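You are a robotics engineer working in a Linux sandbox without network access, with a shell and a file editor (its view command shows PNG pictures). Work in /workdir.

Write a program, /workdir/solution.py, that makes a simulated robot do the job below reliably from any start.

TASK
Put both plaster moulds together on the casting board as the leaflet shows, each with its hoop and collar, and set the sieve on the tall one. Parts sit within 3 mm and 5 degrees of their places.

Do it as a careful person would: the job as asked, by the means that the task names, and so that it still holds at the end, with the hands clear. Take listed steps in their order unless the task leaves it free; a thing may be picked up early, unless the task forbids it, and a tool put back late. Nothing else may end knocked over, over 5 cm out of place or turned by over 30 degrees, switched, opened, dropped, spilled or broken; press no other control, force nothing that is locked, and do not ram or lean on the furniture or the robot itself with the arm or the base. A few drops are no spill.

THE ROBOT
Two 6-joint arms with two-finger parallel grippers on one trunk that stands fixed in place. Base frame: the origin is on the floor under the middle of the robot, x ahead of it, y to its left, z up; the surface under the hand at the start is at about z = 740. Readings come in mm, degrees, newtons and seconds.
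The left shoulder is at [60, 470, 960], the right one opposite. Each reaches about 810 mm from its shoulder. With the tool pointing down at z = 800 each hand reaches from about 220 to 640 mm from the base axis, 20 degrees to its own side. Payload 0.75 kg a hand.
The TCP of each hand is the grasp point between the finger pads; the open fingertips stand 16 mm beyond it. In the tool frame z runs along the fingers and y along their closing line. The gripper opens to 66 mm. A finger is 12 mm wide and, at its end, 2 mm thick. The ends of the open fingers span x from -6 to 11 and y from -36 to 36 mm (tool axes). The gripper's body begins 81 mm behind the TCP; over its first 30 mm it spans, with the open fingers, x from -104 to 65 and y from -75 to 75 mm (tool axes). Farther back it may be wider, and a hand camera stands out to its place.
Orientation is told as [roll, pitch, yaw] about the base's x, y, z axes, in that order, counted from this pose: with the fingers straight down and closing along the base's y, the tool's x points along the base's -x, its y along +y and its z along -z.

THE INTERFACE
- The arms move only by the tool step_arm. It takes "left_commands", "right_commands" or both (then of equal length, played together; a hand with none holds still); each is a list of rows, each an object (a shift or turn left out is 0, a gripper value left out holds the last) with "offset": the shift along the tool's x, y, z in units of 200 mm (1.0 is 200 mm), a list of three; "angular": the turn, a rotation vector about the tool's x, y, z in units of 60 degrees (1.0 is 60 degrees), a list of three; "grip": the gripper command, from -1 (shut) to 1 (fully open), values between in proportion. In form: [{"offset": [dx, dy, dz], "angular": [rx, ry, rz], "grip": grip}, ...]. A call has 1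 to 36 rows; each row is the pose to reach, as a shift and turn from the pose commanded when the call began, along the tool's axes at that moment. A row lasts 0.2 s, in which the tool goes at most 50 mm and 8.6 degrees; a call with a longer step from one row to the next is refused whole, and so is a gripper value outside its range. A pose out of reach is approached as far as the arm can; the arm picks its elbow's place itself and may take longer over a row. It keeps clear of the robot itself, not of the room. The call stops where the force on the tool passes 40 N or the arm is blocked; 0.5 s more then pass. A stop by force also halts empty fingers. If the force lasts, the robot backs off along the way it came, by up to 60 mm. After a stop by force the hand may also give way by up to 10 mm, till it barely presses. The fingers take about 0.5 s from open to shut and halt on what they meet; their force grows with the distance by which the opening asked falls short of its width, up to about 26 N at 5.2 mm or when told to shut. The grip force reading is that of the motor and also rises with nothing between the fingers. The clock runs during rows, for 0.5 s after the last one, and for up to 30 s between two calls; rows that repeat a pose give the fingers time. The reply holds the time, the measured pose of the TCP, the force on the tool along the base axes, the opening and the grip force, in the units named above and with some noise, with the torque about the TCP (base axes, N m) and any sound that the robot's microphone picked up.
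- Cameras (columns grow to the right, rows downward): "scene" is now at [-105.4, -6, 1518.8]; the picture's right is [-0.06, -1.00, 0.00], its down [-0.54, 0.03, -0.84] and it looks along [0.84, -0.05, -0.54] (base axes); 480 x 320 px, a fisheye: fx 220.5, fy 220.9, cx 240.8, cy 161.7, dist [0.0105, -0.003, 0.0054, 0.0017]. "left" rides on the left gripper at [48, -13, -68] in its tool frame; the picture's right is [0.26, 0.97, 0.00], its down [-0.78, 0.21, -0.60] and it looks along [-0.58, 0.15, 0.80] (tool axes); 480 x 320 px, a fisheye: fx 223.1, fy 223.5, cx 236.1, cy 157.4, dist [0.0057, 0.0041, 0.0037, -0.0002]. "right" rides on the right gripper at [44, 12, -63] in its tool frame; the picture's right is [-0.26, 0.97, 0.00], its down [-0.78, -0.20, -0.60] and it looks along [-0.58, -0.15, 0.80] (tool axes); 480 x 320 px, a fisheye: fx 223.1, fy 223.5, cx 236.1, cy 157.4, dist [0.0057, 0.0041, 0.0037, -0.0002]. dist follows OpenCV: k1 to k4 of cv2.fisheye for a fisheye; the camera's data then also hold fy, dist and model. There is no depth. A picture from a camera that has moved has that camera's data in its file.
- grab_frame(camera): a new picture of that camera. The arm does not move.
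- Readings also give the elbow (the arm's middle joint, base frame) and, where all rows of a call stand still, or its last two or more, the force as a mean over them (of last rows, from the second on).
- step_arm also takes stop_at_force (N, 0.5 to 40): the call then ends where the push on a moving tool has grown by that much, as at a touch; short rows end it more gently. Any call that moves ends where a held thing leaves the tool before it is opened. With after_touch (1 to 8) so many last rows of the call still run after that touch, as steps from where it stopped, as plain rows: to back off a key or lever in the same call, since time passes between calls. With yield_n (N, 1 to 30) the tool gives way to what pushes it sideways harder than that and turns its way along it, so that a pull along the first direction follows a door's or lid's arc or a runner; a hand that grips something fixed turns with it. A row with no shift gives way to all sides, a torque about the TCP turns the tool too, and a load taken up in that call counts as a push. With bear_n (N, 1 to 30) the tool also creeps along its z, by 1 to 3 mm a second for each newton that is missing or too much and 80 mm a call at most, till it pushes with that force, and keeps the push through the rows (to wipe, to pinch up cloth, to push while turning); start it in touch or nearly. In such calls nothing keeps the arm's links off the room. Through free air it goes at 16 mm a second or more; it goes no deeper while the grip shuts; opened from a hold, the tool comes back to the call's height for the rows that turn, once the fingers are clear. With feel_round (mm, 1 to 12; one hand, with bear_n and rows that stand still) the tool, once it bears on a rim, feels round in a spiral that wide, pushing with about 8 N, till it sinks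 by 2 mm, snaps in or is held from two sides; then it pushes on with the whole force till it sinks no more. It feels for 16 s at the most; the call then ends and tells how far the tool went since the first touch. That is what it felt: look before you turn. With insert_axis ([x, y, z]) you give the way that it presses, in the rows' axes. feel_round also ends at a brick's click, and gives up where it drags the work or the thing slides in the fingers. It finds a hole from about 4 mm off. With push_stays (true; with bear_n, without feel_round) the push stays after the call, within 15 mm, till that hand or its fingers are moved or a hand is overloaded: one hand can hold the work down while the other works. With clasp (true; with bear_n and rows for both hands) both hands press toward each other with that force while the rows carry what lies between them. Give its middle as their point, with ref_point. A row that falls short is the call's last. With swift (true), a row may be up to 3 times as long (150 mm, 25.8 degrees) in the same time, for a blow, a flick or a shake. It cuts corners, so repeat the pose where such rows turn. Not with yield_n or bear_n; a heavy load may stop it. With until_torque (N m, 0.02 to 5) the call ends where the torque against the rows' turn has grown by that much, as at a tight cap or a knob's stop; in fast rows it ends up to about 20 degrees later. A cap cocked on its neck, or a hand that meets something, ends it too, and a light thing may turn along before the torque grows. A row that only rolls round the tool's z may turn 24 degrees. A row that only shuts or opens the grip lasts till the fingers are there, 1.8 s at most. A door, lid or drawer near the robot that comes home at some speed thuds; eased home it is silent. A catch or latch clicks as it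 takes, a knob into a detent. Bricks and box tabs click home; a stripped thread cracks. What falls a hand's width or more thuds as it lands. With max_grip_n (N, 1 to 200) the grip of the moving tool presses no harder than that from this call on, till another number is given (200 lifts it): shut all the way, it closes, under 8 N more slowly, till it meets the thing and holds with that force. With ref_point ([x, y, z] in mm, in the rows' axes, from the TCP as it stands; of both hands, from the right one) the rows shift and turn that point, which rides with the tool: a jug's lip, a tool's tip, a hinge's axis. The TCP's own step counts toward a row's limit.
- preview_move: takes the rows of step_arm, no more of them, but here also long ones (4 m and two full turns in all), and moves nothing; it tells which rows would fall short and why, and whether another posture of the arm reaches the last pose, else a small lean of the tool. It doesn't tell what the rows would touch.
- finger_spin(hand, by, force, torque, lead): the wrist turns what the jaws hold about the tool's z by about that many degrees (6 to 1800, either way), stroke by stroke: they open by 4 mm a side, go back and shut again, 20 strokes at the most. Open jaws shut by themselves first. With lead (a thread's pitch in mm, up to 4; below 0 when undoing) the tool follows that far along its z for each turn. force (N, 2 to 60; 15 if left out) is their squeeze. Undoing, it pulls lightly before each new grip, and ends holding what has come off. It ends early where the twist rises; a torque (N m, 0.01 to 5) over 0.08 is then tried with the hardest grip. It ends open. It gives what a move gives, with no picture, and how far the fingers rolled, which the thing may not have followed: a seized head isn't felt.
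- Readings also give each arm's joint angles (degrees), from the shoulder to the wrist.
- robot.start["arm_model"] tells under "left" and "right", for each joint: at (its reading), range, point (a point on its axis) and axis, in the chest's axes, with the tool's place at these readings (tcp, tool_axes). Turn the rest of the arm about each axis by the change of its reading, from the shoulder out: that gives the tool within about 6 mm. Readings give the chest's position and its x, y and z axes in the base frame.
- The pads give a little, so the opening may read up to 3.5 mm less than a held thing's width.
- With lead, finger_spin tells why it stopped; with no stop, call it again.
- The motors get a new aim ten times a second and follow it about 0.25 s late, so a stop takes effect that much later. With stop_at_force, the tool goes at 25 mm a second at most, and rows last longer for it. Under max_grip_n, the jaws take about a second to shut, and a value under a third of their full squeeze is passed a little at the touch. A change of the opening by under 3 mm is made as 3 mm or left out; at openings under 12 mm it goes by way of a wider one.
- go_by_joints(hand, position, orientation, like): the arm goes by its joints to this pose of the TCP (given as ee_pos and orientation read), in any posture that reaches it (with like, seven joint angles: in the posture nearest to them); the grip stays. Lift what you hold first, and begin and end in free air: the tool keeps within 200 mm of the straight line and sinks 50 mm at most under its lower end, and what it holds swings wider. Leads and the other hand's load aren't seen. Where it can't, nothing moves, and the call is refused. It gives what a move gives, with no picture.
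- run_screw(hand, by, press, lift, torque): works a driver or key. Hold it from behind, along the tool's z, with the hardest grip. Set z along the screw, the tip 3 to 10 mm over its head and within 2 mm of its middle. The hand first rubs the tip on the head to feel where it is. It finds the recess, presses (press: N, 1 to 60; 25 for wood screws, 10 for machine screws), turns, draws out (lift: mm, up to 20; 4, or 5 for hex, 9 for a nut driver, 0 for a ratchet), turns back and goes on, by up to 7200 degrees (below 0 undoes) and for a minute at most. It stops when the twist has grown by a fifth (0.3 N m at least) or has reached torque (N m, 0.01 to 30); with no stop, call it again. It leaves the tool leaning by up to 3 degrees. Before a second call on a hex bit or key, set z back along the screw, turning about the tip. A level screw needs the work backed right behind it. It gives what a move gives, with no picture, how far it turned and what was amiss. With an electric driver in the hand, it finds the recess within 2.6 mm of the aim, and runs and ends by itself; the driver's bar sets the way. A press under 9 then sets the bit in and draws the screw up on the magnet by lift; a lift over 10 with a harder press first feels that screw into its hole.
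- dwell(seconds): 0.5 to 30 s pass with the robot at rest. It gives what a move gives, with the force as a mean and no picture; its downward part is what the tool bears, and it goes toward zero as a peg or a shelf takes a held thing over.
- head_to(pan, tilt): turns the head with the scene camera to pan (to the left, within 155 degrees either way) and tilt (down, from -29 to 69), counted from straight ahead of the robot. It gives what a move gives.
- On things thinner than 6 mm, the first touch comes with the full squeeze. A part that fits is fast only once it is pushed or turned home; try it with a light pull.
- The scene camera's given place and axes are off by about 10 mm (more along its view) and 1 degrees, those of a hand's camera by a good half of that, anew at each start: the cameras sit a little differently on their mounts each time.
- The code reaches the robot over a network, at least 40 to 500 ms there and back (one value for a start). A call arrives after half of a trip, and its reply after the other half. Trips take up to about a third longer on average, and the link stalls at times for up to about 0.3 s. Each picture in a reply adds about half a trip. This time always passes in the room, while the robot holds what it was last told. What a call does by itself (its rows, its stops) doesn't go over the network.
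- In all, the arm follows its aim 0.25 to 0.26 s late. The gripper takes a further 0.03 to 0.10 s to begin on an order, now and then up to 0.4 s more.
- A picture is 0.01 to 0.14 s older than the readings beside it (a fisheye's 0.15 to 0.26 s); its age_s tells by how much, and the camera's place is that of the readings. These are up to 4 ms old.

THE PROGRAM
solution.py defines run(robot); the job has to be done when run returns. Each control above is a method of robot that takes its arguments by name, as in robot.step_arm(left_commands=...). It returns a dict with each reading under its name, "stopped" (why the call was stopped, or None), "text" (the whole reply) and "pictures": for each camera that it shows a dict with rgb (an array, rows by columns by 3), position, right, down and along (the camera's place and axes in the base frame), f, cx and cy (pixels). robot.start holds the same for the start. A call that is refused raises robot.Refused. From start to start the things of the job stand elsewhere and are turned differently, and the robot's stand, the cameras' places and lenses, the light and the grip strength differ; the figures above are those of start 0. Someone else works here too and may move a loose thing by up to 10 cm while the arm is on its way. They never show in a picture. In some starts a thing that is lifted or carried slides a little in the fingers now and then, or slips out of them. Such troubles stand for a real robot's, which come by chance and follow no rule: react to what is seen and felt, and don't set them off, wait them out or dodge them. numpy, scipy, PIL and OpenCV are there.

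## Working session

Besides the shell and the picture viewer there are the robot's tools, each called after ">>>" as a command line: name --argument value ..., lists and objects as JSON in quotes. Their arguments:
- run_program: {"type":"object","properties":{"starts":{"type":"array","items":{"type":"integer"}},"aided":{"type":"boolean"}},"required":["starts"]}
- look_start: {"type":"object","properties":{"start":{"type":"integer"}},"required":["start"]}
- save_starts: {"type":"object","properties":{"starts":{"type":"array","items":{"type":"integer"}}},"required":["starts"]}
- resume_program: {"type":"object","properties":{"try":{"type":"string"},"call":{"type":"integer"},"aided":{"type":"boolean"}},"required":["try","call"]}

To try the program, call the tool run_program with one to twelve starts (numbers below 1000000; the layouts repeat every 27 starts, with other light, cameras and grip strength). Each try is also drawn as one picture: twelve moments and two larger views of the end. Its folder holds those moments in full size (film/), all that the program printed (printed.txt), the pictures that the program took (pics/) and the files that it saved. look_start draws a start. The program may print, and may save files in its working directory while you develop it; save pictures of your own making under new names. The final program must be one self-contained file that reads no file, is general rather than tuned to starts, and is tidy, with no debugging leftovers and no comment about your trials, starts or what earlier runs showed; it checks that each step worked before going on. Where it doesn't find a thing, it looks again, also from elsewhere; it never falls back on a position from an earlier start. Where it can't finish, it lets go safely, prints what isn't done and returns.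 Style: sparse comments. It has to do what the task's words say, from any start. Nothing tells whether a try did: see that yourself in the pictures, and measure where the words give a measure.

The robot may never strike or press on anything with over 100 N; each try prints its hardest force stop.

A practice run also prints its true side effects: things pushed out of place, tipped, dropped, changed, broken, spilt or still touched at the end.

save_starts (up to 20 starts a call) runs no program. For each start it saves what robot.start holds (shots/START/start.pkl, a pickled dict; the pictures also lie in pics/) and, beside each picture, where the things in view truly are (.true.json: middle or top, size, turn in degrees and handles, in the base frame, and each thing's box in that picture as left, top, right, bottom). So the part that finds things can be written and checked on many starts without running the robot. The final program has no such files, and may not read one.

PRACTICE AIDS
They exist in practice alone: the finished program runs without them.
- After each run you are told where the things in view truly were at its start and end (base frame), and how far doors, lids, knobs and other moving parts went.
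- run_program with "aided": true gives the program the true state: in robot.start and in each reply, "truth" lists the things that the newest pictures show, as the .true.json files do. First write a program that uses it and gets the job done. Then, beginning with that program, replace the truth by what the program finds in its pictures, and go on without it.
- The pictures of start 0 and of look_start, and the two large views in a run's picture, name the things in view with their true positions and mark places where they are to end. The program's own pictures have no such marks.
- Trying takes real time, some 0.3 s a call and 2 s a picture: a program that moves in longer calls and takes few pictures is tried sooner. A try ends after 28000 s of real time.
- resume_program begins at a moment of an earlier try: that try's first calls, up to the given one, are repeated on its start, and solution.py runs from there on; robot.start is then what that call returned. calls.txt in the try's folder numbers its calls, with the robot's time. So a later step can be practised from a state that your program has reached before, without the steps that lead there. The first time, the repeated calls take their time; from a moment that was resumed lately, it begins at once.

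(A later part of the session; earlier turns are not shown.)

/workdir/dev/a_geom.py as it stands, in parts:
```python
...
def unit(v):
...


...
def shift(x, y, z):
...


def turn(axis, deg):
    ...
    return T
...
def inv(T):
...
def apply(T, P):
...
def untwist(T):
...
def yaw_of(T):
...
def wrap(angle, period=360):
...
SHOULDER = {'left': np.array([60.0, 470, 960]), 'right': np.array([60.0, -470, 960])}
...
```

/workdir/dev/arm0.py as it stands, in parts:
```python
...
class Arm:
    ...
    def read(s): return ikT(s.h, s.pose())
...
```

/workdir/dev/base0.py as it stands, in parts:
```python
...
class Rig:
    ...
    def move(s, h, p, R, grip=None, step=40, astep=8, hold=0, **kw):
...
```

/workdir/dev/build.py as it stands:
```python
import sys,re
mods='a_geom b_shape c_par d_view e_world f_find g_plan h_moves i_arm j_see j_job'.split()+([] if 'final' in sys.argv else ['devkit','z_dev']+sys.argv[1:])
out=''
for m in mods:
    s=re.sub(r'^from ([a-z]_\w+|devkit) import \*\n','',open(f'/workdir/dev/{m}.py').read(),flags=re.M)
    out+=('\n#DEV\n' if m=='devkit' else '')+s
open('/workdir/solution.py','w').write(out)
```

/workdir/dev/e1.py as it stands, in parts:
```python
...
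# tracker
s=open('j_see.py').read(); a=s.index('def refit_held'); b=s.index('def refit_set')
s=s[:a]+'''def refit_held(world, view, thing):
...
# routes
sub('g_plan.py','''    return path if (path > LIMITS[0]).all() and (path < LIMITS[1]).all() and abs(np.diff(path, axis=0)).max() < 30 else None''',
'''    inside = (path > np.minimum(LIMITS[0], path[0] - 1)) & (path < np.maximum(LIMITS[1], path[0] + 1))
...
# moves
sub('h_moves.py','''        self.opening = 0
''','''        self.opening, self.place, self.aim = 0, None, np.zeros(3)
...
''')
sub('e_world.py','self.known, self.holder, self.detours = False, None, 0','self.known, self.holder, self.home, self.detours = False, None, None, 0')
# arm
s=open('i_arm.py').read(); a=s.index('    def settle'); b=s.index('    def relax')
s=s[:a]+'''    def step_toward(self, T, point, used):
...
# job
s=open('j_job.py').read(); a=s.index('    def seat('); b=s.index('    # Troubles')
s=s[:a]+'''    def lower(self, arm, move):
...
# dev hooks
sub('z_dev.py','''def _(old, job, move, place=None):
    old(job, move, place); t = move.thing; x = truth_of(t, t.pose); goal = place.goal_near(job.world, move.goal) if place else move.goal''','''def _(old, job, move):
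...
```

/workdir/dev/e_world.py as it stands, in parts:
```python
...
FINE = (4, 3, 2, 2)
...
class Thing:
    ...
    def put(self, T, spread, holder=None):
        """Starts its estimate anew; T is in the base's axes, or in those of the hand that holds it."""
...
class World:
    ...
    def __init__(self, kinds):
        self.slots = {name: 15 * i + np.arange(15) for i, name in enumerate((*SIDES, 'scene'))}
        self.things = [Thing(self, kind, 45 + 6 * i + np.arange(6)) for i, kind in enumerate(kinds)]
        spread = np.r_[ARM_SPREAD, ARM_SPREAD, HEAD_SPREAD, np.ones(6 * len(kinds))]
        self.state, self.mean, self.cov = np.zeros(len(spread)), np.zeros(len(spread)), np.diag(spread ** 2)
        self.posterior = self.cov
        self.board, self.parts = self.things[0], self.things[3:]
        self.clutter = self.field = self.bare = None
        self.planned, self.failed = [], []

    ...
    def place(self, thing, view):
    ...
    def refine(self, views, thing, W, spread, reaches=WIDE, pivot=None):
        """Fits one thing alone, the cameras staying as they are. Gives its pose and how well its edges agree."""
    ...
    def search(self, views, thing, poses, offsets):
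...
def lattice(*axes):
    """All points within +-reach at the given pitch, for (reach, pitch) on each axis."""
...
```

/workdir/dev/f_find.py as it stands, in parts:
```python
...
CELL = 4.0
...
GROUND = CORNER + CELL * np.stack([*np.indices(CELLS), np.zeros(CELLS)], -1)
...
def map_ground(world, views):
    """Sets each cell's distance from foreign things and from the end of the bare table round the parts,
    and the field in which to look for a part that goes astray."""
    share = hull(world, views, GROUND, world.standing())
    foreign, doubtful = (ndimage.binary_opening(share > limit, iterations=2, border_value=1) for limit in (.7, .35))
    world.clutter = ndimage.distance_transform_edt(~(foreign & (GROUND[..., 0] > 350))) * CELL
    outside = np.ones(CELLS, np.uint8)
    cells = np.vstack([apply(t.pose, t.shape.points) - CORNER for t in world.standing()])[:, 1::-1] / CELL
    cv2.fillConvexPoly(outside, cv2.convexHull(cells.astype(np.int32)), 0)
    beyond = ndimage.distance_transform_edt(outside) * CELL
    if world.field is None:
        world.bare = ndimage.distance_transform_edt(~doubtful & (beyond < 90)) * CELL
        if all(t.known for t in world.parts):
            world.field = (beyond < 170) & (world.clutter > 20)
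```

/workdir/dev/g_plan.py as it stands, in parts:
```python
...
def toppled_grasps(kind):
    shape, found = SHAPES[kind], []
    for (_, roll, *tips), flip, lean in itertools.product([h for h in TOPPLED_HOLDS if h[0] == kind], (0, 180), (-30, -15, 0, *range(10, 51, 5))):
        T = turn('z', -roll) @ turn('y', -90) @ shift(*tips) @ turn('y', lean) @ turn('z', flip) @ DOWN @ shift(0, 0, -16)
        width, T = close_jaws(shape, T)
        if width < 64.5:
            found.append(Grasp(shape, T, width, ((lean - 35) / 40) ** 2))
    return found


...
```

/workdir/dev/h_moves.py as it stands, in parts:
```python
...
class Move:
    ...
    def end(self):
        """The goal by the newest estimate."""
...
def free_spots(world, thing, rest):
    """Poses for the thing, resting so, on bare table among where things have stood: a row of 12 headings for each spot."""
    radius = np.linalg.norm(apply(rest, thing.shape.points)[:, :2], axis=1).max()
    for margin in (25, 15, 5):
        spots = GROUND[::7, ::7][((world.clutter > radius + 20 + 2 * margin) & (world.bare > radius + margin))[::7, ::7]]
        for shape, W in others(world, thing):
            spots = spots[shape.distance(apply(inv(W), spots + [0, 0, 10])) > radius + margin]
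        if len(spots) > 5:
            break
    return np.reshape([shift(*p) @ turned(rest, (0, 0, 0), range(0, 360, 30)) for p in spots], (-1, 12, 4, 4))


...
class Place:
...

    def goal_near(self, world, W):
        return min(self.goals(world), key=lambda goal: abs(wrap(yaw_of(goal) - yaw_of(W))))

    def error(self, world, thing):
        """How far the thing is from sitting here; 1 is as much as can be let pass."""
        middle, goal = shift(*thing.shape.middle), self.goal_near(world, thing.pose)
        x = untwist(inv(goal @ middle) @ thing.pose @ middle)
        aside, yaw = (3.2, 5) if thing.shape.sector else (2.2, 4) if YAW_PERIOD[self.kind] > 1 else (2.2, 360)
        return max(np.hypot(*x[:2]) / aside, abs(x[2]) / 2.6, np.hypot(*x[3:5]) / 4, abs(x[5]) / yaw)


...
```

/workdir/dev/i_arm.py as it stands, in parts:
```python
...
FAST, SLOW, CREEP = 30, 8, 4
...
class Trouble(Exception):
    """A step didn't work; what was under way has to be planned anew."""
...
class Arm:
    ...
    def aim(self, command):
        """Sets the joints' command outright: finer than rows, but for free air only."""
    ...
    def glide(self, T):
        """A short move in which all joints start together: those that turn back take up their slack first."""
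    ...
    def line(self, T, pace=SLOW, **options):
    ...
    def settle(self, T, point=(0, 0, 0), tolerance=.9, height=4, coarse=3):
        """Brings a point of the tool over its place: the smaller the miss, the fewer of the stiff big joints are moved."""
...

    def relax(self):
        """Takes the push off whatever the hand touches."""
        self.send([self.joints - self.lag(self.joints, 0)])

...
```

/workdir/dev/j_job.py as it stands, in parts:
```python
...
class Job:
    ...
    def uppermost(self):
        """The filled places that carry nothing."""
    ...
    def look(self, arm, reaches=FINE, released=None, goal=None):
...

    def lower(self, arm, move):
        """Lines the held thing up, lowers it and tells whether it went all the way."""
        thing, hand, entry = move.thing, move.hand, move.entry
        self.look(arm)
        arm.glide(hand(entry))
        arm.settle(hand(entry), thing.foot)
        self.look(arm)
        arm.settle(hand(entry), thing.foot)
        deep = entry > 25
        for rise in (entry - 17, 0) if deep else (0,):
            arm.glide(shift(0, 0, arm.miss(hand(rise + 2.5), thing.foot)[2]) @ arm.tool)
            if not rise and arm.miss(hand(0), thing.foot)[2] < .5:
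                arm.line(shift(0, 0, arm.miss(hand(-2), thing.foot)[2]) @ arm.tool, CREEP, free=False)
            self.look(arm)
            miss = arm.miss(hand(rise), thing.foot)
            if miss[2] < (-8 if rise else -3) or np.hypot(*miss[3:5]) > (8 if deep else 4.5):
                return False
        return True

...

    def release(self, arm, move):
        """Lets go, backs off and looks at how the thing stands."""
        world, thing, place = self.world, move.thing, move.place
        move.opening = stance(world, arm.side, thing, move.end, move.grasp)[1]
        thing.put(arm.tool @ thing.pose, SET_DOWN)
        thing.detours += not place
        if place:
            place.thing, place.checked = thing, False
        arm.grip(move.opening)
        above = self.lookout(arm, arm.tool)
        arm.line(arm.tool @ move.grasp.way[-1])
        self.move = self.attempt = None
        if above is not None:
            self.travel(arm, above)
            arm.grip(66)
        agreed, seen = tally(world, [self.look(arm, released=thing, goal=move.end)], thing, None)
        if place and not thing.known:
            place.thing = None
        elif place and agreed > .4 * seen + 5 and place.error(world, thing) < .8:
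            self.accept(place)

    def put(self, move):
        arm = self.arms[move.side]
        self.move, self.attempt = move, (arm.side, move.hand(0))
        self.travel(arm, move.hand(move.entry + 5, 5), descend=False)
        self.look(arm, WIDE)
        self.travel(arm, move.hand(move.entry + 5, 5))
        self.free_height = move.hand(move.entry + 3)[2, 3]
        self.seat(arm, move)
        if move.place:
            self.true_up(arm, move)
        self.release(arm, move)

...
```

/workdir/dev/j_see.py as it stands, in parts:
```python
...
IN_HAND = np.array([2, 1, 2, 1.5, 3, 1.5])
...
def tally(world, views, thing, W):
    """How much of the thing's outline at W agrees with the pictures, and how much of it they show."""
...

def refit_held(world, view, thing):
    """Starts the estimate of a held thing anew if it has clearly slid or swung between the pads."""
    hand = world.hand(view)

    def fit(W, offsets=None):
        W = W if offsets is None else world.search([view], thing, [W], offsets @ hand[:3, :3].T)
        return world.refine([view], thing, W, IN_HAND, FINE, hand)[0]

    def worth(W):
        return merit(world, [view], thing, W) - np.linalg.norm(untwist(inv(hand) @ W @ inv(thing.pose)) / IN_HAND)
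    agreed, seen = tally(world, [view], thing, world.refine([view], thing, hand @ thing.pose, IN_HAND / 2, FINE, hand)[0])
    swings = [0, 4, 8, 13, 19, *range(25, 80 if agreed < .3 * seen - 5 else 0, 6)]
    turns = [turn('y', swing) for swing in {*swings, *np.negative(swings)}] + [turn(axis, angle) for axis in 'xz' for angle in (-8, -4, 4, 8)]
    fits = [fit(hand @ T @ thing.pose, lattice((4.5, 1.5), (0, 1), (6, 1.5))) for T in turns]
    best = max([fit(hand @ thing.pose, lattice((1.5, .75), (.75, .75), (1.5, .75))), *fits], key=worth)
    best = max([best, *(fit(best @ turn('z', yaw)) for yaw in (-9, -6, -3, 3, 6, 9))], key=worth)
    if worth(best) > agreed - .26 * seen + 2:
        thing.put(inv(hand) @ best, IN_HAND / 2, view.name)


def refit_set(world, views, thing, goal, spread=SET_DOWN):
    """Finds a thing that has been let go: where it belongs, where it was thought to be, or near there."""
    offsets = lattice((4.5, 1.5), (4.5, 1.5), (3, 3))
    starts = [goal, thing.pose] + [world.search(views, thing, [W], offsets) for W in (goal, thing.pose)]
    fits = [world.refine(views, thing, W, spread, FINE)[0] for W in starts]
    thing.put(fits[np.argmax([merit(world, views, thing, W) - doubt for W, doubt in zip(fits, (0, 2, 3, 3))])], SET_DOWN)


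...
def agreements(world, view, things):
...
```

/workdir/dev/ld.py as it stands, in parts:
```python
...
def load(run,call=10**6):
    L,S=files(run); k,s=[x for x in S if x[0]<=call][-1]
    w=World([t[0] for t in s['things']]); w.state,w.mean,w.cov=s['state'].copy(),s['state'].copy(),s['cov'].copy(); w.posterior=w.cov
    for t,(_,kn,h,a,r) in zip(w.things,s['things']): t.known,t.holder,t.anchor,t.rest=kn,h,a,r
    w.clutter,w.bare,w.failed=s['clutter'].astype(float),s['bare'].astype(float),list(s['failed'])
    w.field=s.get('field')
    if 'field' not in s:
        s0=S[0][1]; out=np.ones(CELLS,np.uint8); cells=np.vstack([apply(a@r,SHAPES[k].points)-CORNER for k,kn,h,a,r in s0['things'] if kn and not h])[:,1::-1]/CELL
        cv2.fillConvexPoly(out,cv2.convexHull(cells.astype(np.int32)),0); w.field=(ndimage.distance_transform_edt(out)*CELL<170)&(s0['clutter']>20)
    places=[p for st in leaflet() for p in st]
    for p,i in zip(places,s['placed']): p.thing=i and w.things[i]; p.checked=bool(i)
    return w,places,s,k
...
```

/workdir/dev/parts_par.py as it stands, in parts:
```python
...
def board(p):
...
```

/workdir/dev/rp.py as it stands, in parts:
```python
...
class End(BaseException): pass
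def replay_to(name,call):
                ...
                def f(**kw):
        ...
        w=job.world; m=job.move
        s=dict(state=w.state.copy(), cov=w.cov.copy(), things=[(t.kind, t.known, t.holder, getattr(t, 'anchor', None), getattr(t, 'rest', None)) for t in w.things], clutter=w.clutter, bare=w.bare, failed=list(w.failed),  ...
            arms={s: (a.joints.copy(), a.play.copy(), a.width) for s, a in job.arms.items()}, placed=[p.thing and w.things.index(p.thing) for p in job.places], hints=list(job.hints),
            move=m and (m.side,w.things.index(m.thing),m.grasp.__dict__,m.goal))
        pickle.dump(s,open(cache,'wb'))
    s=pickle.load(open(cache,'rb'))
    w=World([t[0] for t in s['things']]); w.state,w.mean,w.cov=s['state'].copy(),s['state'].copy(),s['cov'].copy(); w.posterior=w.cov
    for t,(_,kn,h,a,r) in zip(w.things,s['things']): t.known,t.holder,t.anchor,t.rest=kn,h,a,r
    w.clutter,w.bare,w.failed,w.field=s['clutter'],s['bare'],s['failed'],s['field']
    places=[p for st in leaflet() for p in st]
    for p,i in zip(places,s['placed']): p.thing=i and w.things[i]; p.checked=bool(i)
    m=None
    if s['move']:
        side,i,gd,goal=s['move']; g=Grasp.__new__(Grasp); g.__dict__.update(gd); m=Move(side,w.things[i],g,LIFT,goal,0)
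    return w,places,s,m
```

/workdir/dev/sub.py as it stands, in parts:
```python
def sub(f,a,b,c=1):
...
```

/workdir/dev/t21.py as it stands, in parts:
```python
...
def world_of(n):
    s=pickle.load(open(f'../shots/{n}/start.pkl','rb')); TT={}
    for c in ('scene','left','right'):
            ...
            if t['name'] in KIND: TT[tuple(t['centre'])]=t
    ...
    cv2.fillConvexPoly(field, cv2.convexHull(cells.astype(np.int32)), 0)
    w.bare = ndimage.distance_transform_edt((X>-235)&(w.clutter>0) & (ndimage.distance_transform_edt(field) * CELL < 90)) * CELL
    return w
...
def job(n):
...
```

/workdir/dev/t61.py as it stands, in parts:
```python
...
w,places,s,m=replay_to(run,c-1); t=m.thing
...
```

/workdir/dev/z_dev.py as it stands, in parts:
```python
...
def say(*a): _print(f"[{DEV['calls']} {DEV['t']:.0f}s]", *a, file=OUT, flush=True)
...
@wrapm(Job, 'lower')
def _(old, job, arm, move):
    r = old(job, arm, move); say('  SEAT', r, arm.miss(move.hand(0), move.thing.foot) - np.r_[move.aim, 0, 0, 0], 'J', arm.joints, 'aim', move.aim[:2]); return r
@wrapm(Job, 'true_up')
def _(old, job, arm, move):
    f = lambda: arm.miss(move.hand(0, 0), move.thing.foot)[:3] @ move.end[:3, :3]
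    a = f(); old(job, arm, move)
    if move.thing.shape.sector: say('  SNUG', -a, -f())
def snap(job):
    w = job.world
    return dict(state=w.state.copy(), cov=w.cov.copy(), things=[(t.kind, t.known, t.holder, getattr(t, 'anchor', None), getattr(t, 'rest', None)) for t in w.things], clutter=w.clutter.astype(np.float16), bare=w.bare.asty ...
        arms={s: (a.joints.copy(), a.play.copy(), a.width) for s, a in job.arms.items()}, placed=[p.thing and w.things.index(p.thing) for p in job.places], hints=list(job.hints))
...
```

```bash
cd /workdir/dev; export OMP_NUM_THREADS=1 OPENBLAS_NUM_THREADS=1; cat > e2.py <<'EOF'
from sub import sub
s=open('j_see.py').read(); a=s.index('def refit_held'); b=s.index('def refit_set')
s=s[:a]+'''def refit_held(world, view, thing):
    """Starts the estimate of a held thing anew if it has clearly slid or swung between the pads."""
    hand = world.hand(view)
    agreed, seen = tally(world, [view], thing, world.refine([view], thing, hand @ thing.pose, IN_HAND / 2, FINE, hand)[0])

    def fit(W, offsets=None):
        W = W if offsets is None else world.search([view], thing, [W], offsets @ hand[:3, :3].T)
        return world.refine([view], thing, W, IN_HAND, FINE, hand)[0]

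    def gain(W):
        """Merely showing more edges, or fewer, is no gain."""
        better, more = tally(world, [view], thing, W) - [agreed, seen]
        return better - max(.3 * more, agreed / max(seen, 1) * more) - np.linalg.norm(untwist(inv(hand) @ W @ inv(thing.pose)) / IN_HAND)
    swings = [0, 4, 8, 13, 19, *range(25, 80 if agreed < .3 * seen - 5 else 0, 6)]
    turns = [turn('y', swing) for swing in {*swings, *np.negative(swings)}] + [turn(axis, angle) for axis in 'xz' for angle in (-8, -4, 4, 8)]
    fits = [fit(hand @ T @ thing.pose, lattice((4.5, 1.5), (0, 1), (6, 1.5))) for T in turns]
    best = max([fit(hand @ thing.pose, lattice((1.5, .75), (.75, .75), (1.5, .75))), *fits], key=gain)
    best = max([best, *(fit(best @ turn('z', yaw)) for yaw in (-9, -6, -3, 3, 6, 9))], key=gain)
    if gain(best) > .04 * seen + 2:
        thing.put(inv(hand) @ best, IN_HAND / 2, view.name)


'''+s[b:]
open('j_see.py','w').write(s)
sub('g_plan.py','(-30, -15, 0, *range(10, 51, 5))','(*range(-60, 1, 15), *range(10, 51, 5))')
sub('g_plan.py','((lean - 35) / 40) ** 2','abs(lean - 35) / 40')
# the table's edge
sub('f_find.py','''    """Sets each cell's distance from foreign things and from the end of the bare table round the parts,
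    and the field in which to look for a part that goes astray."""''','''    """Sets each cell's distance from foreign things, from the end of the bare table and from the edge of the area that the
    parts span, and the field in which to look for a part that goes astray."""''')
sub('f_find.py','''        world.bare = ndimage.distance_transform_edt(~doubtful & (beyond < 90)) * CELL
''','''        world.bare, world.inland = (ndimage.distance_transform_edt(area) * CELL for area in (~doubtful, beyond == 0))
''')
sub('e_world.py','self.clutter = self.field = self.bare = None','self.clutter = self.field = self.bare = self.inland = None')
sub('h_moves.py','''        spots = GROUND[::7, ::7][((world.clutter > radius + 20 + 2 * margin) & (world.bare > radius + margin))[::7, ::7]]
''','''        free = (world.clutter > radius + 20 + 2 * margin) & (world.bare > radius + margin) & (world.inland > radius / 2)
        spots = GROUND[::6, ::6][free[::6, ::6]]
''')
sub('h_moves.py','if len(spots) > 5:','if len(spots) > 8:')
sub('t21.py','''    w.bare = ndimage.distance_transform_edt((X>-235)&(w.clutter>0) & (ndimage.distance_transform_edt(field) * CELL < 90)) * CELL''','''    w.bare = ndimage.distance_transform_edt((X>-235)&(w.clutter>0)) * CELL; w.inland=ndimage.distance_transform_edt(field==0)*CELL''')
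sub('z_dev.py','field=w.field,','field=w.field, inland=w.inland.astype(np.float16),')
sub('ld.py',"    w.field=s.get('field')\n","    w.field=s.get('field'); w.inland=s['inland'].astype(float) if 'inland' in s else w.bare-60\n")
sub('rp.py',"s['failed'],s['field']\n","s['failed'],s['field']; w.inland=w.bare-60\n")
# centring
sub('h_moves.py','''    def goal_near(self''','''    def stray(self, world, W):
        """How far a part at W is from the axis that the mould should have on the board."""
        if self.supports:
            return self.supports[0].stray(world, W)
        return (W[:3, 3] - apply(world.board.pose, [0, self.aside, 0]))[:2]

    def goal_near(self''')
sub('h_moves.py','''        return max(np.hypot(*x[:2]) / aside, abs(x[2]) / 2.6, np.hypot(*x[3:5]) / 4, abs(x[5]) / yaw)''',
'''        stray = 0 if thing.shape.sector else np.hypot(*self.stray(world, thing.pose))
        return max(np.hypot(*x[:2]) / aside, stray / 2.9, abs(x[2]) / 2.6, np.hypot(*x[3:5]) / 4, abs(x[5]) / yaw)''')
sub('i_arm.py','''    def relax(self):''','''    def slide(self, T, point):
        """Settles a thing that rubs on its seat; the lag learnt there doesn't hold in free air."""
        learnt = self.learnt.copy()
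        self.settle(T, point, tolerance=.6, height=8, coarse=6)
        self.learnt = learnt

    def relax(self):''')
s=open('j_job.py').read(); a=s.index('    def lower('); b=s.index('    def release')
s=s[:a]+'''    def lower(self, arm, move, allowance):
        """Lines the held thing up, lowers it and tells whether it went down to within the allowance."""
        thing, hand, entry = move.thing, move.hand, move.entry
        arm.glide(hand(entry))
        arm.settle(hand(entry), thing.foot)
        self.look(arm)
        arm.settle(hand(entry), thing.foot)
        deep = entry > 25
        for rise in (entry - 17, 0) if deep else (0,):
            arm.glide(shift(0, 0, arm.miss(hand(rise + 2.5), thing.foot)[2]) @ arm.tool)
            if not rise and arm.miss(hand(0), thing.foot)[2] < .5:
                arm.line(shift(0, 0, arm.miss(hand(-2), thing.foot)[2]) @ arm.tool, CREEP, free=False)
            self.look(arm)
            miss = arm.miss(hand(rise), thing.foot)
            if -miss[2] > (8 if rise else allowance) or np.hypot(*miss[3:5]) > (8 if deep else 4.5):
                return False
        return True

    def seat(self, arm, move):
        """Pressing down slides a thing away from the arm, so it is aimed a little short, and more aside after each miss."""
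        T, thing, shallow = move.hand(0), move.thing, bool(move.place and move.entry < 25)
        move.aim[:2] = -shallow * (.5 * unit(T[:2, 3] - SHOULDER[arm.side][:2]) + 1.2 * T[:2, 2])
        self.look(arm)
        for allowance in (2.3, 2.6, 3, 3, 3) if shallow else (3,) * 4:
            if self.lower(arm, move, allowance):
                move.aim[:] = 0
                return arm.relax()
            move.aim[:2] += .7 * shallow * unit(arm.miss(move.hand(0), thing.foot)[:2] - move.aim[:2])
            arm.line(shift(0, 0, arm.miss(move.hand(move.entry + 3), (0, 0, 0))[2]) @ arm.tool, free=False)
            beside = [p.thing for p in self.uppermost() if np.hypot(*(p.thing.middle - move.end[:3, 3])[:2]) < 50]
            if min(agreements(self.world, self.look(arm), beside).values(), default=1) < .3:
                raise Trouble(f'the {thing.kind} has pushed another part aside')
        raise Trouble(f'the {thing.kind} does not go in')

    def true_up(self, arm, move):
        """Uses the play of its seat to slide the thing toward the mould's axis, and a mould's piece in against the foot's boss."""
        stray = move.place.stray(self.world, move.end)
        move.aim[:2] = -unit(stray) * min(np.hypot(*stray), 1.2)
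        for _ in range(1 if move.thing.shape.sector else 2):
            if np.hypot(*arm.miss(move.hand(0, -1), move.thing.foot)[:2]) < .7:
                break
            arm.slide(move.hand(0, -1), move.thing.foot)
            arm.relax()
            self.look(arm)

'''+s[b:]
s=s.replace('''        if move.place:
            self.true_up''','''        if move.place and move.entry < 25:
            self.true_up''')
open('j_job.py','w').write(s)
sub('z_dev.py','''def _(old, job, arm, move):
    r = old(job, arm, move); say('  SEAT\'''','''def _(old, job, arm, move, al):
    r = old(job, arm, move, al); say('  SEAT\'''')
sub('z_dev.py','''    f = lambda: arm.miss(move.hand(0, 0), move.thing.foot)[:3] @ move.end[:3, :3]
    a = f(); old(job, arm, move)
    if move.thing.shape.sector: say('  SNUG', -a, -f())''','''    f = lambda: np.r_[move.place.stray(job.world, arm.tool @ move.thing.pose) @ move.end[:2, :2], wrap(yaw_of(inv(move.end) @ arm.tool @ move.thing.pose))]
    a, c = f(), DEV['calls']; old(job, arm, move); say('  SNUG', move.thing.kind, a, f(), DEV['calls'] - c)''')
EOF
python3 e2.py; python3 t61.py 028_start142 353;  python3 t61.py 027_start60 166; (timeout 560 python3 t21.py $(seq 0 26) > ../tmp/t21.txt 2>&1; cut -c1-330 ../tmp/t21.txt)
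```

```text
sd [0.2 0.2 0.3 0.2 0.3 0.2] tally [ 80.1 115.9]
refit [ 0. -0.  0.  0.  0.  0.] [ 80.1 115.9]
adjust [ 0.   0.   0.  -0.1 -0.1 -0. ] [ 82.1 119.2]
sd [2.  1.  2.  1.5 3.  1.5] tally [ 39.  202.6]
refit [ 1.5  1.4 -0.  -0.3  1.1 -0.4] [151.7 208.8]
adjust [ 1.5  1.3  0.2 -0.3  1.1 -0.5] [152.6 209.8]
 0 [475.  50.] 13  vf:l5/2.3v31 ef:r20/3.1v22 ha:r15/1.7v22 ha:r15/2.1v22 qu:l10/0.8v31 qu:l10/0.7v31 qu:l0/0.8v31 qu:l5/1.1v30 bh:r10/3.7v22 rh:[via l15/5.4]l5/1.8v31 ec:r20/3.0v22 vc:l10/1.8v31 si:[via r5/2.8]l10/1.0v20 29s
 1 [525.  50.] 13  STAGE qu:l35c/8.1 vf:l10/2.8v31 ef:r20/4.8v22 ha:r20/3.3v12 ha:r25/2.6v22 qu:l20/1.7v20 qu:l15/1.4v21 qu:l5/1.5v31 qu:l20/1.6v30 bh:[via r20/5.8]r20/2.7v12 rh:l10/2.8v20 ec:r25/3.7v12 vc:l15/2.1v20 si:[via r5/2.6]l15/1.4v20 22s
 2 [475.  50.] 13  vf:l5/2.4v31 ef:r15/3.2v22 ha:r20/2.7v22 ha:l25/2.8v22 qu:l10/1.4v31 qu:l5/1.3v31 qu:l5/0.7v31 qu:l0/0.8v30 bh:r10/3.0v22 rh:l5/1.3v31 ec:r20/3.0v22 vc:l0/1.6v31 si:[via r20/4.0]l10/1.0v20 16s
 3 [475. -50.] 13  vf:l20/3.2v22 ef:r5/2.0v13 ha:r10/1.6v13 ha:r0/0.6v13 qu:l25/2.9v22 qu:r25/2.2v22 qu:l15/1.1v22 qu:l15/2.3v22 bh:r0/2.0v13 rh:l15/3.2v22 ec:r15/2.4v13 vc:l20/2.4v22 si:r30/2.8v22 8s
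 4 [525. -50.] 13  vf:l30/4.7v22 ef:r15/2.7v03 ha:r10/1.8v02 ha:r5/1.6v13 qu:l35/4.3v21 qu:l35/3.7v22 qu:l25/2.9v22 qu:[via l5/4.0]l25/2.8v21 bh:r15/2.2v02 rh:l25/2.8v22 ec:r10/2.5v02 vc:l30/3.1v21 si:r35/4.1v21 9s
 5 [575.   0.] 13  vf:l25/4.4v21 ef:r30/5.1v02 ha:r25/2.8v02 ha:r25/2.5v12 qu:l40/4.2v10 qu:l30/3.8v11 qu:l25/3.0v21 qu:l25/4.2v20 bh:[via r15/5.4]r30/3.5v02 rh:l30/4.8v20 ec:r25/3.8v02 vc:l30/3.3v10 si:[via r10/4.3]l30/3.1v10 13s
 6 [475.   0.] 13  vf:l15/3.3v31 ef:r10/2.4v13 ha:r10/2.1v12 ha:r5/0.6v13 qu:l15/2.0v21 qu:l15/1.5v22 qu:l5/0.9v31 qu:l5/1.7v31 bh:[via r25/4.7]r5/1.6v13 rh:l5/1.7v21 ec:r25/3.5v12 vc:l10/1.9v21 si:r40/4.2v21 16s
 7 [475.   0.] 13  STAGE qu:l35c/7.0 vf:l10/2.6v31 ef:r10/2.2v13 ha:r10/0.9v12 ha:r5/1.0v13 qu:l20/1.6v21 qu:l15/2.1v22 qu:l10/1.1v31 qu:l5/1.0v31 bh:r0/3.0v13 rh:l5/1.8v21 ec:r15/2.6v12 vc:l5/1.8v21 si:r40/4.2v21 14s
 8 [575.  50.] 13  vf:l25/4.1v20 ef:r30/5.6v12 ha:r30/4.0v11 ha:r30/4.3v12 qu:l30/4.2v20 qu:l20/3.6v20 qu:l15/3.2v20 qu:l20/1.9v20 bh:r40/6.2v11 rh:l25/3.2v20 ec:r35/5.1v11 vc:l20/2.5v20 si:[via r10/3.5]l25/2.3v20 12s
 9 [475.  50.] 13  vf:l5/2.3v31 ef:r15/3.0v22 ha:r15/3.6v22 ha:[via l20/4.0]r15/1.1v22 qu:l10/0.9v31 qu:l10/0.8v31 qu:l5/0.8v31 qu:l5/1.1v30 bh:r30/4.8v22 rh:[via l20/4.5]l5/1.5v31 ec:r20/3.1v22 vc:l10/2.0v31 si:[via r10/2.9]l10/1.0v20 25s
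10 [475.   0.] 13  vf:l10/2.6v31 ef:r5/2.8v13 ha:r10/2.0v12 ha:r15/1.7v13 qu:l25/1.8v21 qu:l15/1.9v22 qu:l5/0.7v31 qu:l5/1.4v31 bh:r5/2.1v13 rh:l5/2.1v21 ec:r30/4.3v12 vc:l15/2.5v21 si:r40/4.0v21 7s
11 [525.   0.] 13  vf:l20/3.3v21 ef:r15/2.9v12 ha:r20/3.3v12 ha:[via r30/4.6]r15/1.3v12 qu:l25/3.1v21 qu:l25/2.4v21 qu:l20/1.2v21 qu:l15/2.1v21 bh:r20/2.5v12 rh:l30/6.0v21 ec:r20/3.2v12 vc:l20/2.4v21 si:[via r5/3.2]l20/2.0v21 11s
12 [475. 100.] 13  STAGE ec:l15/4.3 vf:l5/1.9v30 ef:r25/4.1v22 ha:l15/2.3v22 ha:r20/2.6v22 qu:l5/1.3v30 qu:l5/1.2v31 qu:l0/0.5v30 qu:l0/2.0v30 bh:r15/4.3v22 rh:l10/2.8v30 ec:l20/3.1v22 vc:l0/1.3v30 si:[via r5/2.5]l5/0.8v30 14s
13 [525.   0.] 13  vf:l20/3.4v21 ef:r30/4.7v12 ha:r15/2.0v12 ha:r15/2.3v12 qu:l30/2.4v21 qu:l25/1.9v21 qu:l20/1.4v21 qu:l10/2.9v21 bh:[via r5/4.1]r15/2.0v12 rh:l20/2.4v21 ec:r15/3.0v12 vc:l20/2.4v21 si:[via r10/3.2]l20/2.0v21 11s
14 [575.  50.] 13  vf:l20/3.4v20 ef:r30/5.5v12 ha:r30/3.8v11 ha:r30/3.9v12 qu:l30/3.3v20 qu:l25/2.8v20 qu:l20/1.9v20 qu:l15/2.2v20 bh:[via r15/6.3]r40/5.1v11 rh:[via l15/5.7]l20/2.7v20 ec:r35/4.9v11 vc:l25/2.6v20 si:[via r10/3.5]l25/2.3v20 20s
15 [525.   0.] 13  vf:l20/3.3v21 ef:r25/4.2v12 ha:r20/1.8v12 ha:r15/1.8v12 qu:l30/3.0v21 qu:l25/2.8v21 qu:l15/1.8v21 qu:l15/2.5v21 bh:r15/3.4v12 rh:l15/3.2v21 ec:r20/3.0v12 vc:l20/2.4v21 si:[via r10/3.3]l20/2.1v21 8s
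16 [475.  50.] 13  vf:l10/2.5v31 ef:r15/3.2v22 ha:r15/2.0v22 ha:r10/1.6v22 qu:l10/0.9v31 qu:l10/1.3v31 qu:l0/1.0v31 qu:l0/1.3v30 bh:r10/1.8v22 rh:l5/1.5v31 ec:r20/3.0v22 vc:l0/1.5v31 si:[via r10/2.9]l10/1.0v20 12s
17 [575. -50.] 13  vf:l35/7.0v21 ef:[via r25/4.9]r20/3.2v02 ha:r20/2.2v02 ha:r15/2.4v02 qu:[via l0/7.6]l45/6.4v11 qu:l40/4.7v11 qu:[via l0/5.5]l45/4.3v21 qu:[via l0/5.6]l35/4.4v21 bh:[via r25/6.4]r20/3.8v02 rh:[via l30/7.3]l40/5.9v11 ec:r20/3.2v02 vc:l40/4.5v11 si:[via r10/5.4]l40/4.2v11 24s
18 [475.  50.] 13  vf:l5/2.2v31 ef:r20/3.1v22 ha:r30/4.4v22 ha:[via l40/7.9]l25/2.7v22 qu:l10/1.0v31 qu:l15/0.9v31 qu:l5/0.7v31 qu:l0/1.5v30 bh:r15/3.3v22 rh:l0/2.5v31 ec:r15/2.8v22 vc:l0/1.6v31 si:[via r15/3.1]l10/1.0v20 17s
19 [475. -50.] 13  vf:l20/3.1v22 ef:r10/2.2v13 ha:r5/1.6v13 ha:r5/0.8v13 qu:l25/2.7v22 qu:l30/2.5v22 qu:l10/2.3v22 qu:l15/2.7v22 bh:r5/1.8v13 rh:l15/1.9v22 ec:r0/2.2v13 vc:l20/2.4v22 si:r30/2.9v22 12s
20 [475. -50.] 13  vf:l20/3.2v22 ef:r5/2.0v13 ha:r10/0.9v13 ha:r0/0.5v13 qu:l25/2.8v22 qu:r25/2.9v22 qu:l15/2.0v22 qu:[via r5/2.7]l15/1.5v22 bh:r5/1.9v13 rh:l5/3.4v22 ec:r25/3.9v13 vc:l20/2.4v22 si:r30/3.0v22 8s
21 [575.   0.] 13  vf:l25/4.9v21 ef:r25/3.9v02 ha:r25/3.3v02 ha:r25/2.8v12 qu:l35/5.0v10 qu:l30/3.4v11 qu:l25/3.0v21 qu:l25/3.4v20 bh:[via r10/4.7]r30/3.5v02 rh:l30/3.8v20 ec:r25/3.8v02 vc:l30/3.3v10 si:[via r10/4.3]l30/3.1v10 12s
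22 [475. -50.] 13  vf:l20/3.3v22 ef:r10/2.4v13 ha:r5/1.2v13 ha:r20/2.2v13 qu:l20/2.8v22 qu:l20/3.3v22 qu:l20/1.5v22 qu:l15/1.4v22 bh:r5/1.5v13 rh:l10/2.3v22 ec:r5/2.0v13 vc:l20/2.7v22 si:r30/3.0v22 11s
23 [475.   0.] 13  vf:l20/3.1v31 ef:r10/2.7v13 ha:r10/1.3v12 ha:r0/1.2v13 qu:l20/1.6v21 qu:l20/1.5v22 qu:l10/1.0v31 qu:l5/1.5v31 bh:r5/1.6v13 rh:l5/1.7v21 ec:r10/2.4v12 vc:l10/1.7v21 si:r40/4.2v21 14s
24 [525.  50.] 13  vf:l10/2.7v31 ef:r25/3.7v22 ha:r20/3.5v12 ha:r20/2.3v22 qu:l20/2.4v20 qu:l20/2.0v21 qu:l5/1.2v31 qu:l5/2.0v30 bh:[via r10/4.0]r20/2.8v12 rh:l0/2.9v20 ec:r25/3.7v12 vc:l15/2.0v20 si:[via r10/3.0]l15/1.4v20 14s
25 [525. 100.] 13  vf:l10/2.2v30 ef:[via r20/6.3]r30/5.1v22 ha:l25/3.3v22 ha:l25/2.8v22 qu:l15/1.3v20 qu:l10/1.1v30 qu:l5/0.5v30 qu:l5/1.7v30 bh:[via r0/5.2]r35/4.0v22 rh:l10/2.2v30 ec:r35/4.9v22 vc:l0/1.8v20 si:l30/3.6v20 21s
26 [525. -50.] 13  vf:l30/4.3v22 ef:r40/8.4v03 ha:r20/1.7v02 ha:r5/1.0v13 qu:l40/3.6v21 qu:l30/4.5v22 qu:l25/3.9v22 qu:l25/3.4v21 bh:[via r15/5.7]r10/1.9v02 rh:[via l0/3.9]l25/2.7v22 ec:r10/2.3v02 vc:l30/3.1v21 si:r35/3.8v21 15s
```

```bash
cd /workdir/dev; python3 build.py; python3 -c "import ast;ast.parse(open('../solution.py').read())"
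```

```text
(no output)
```

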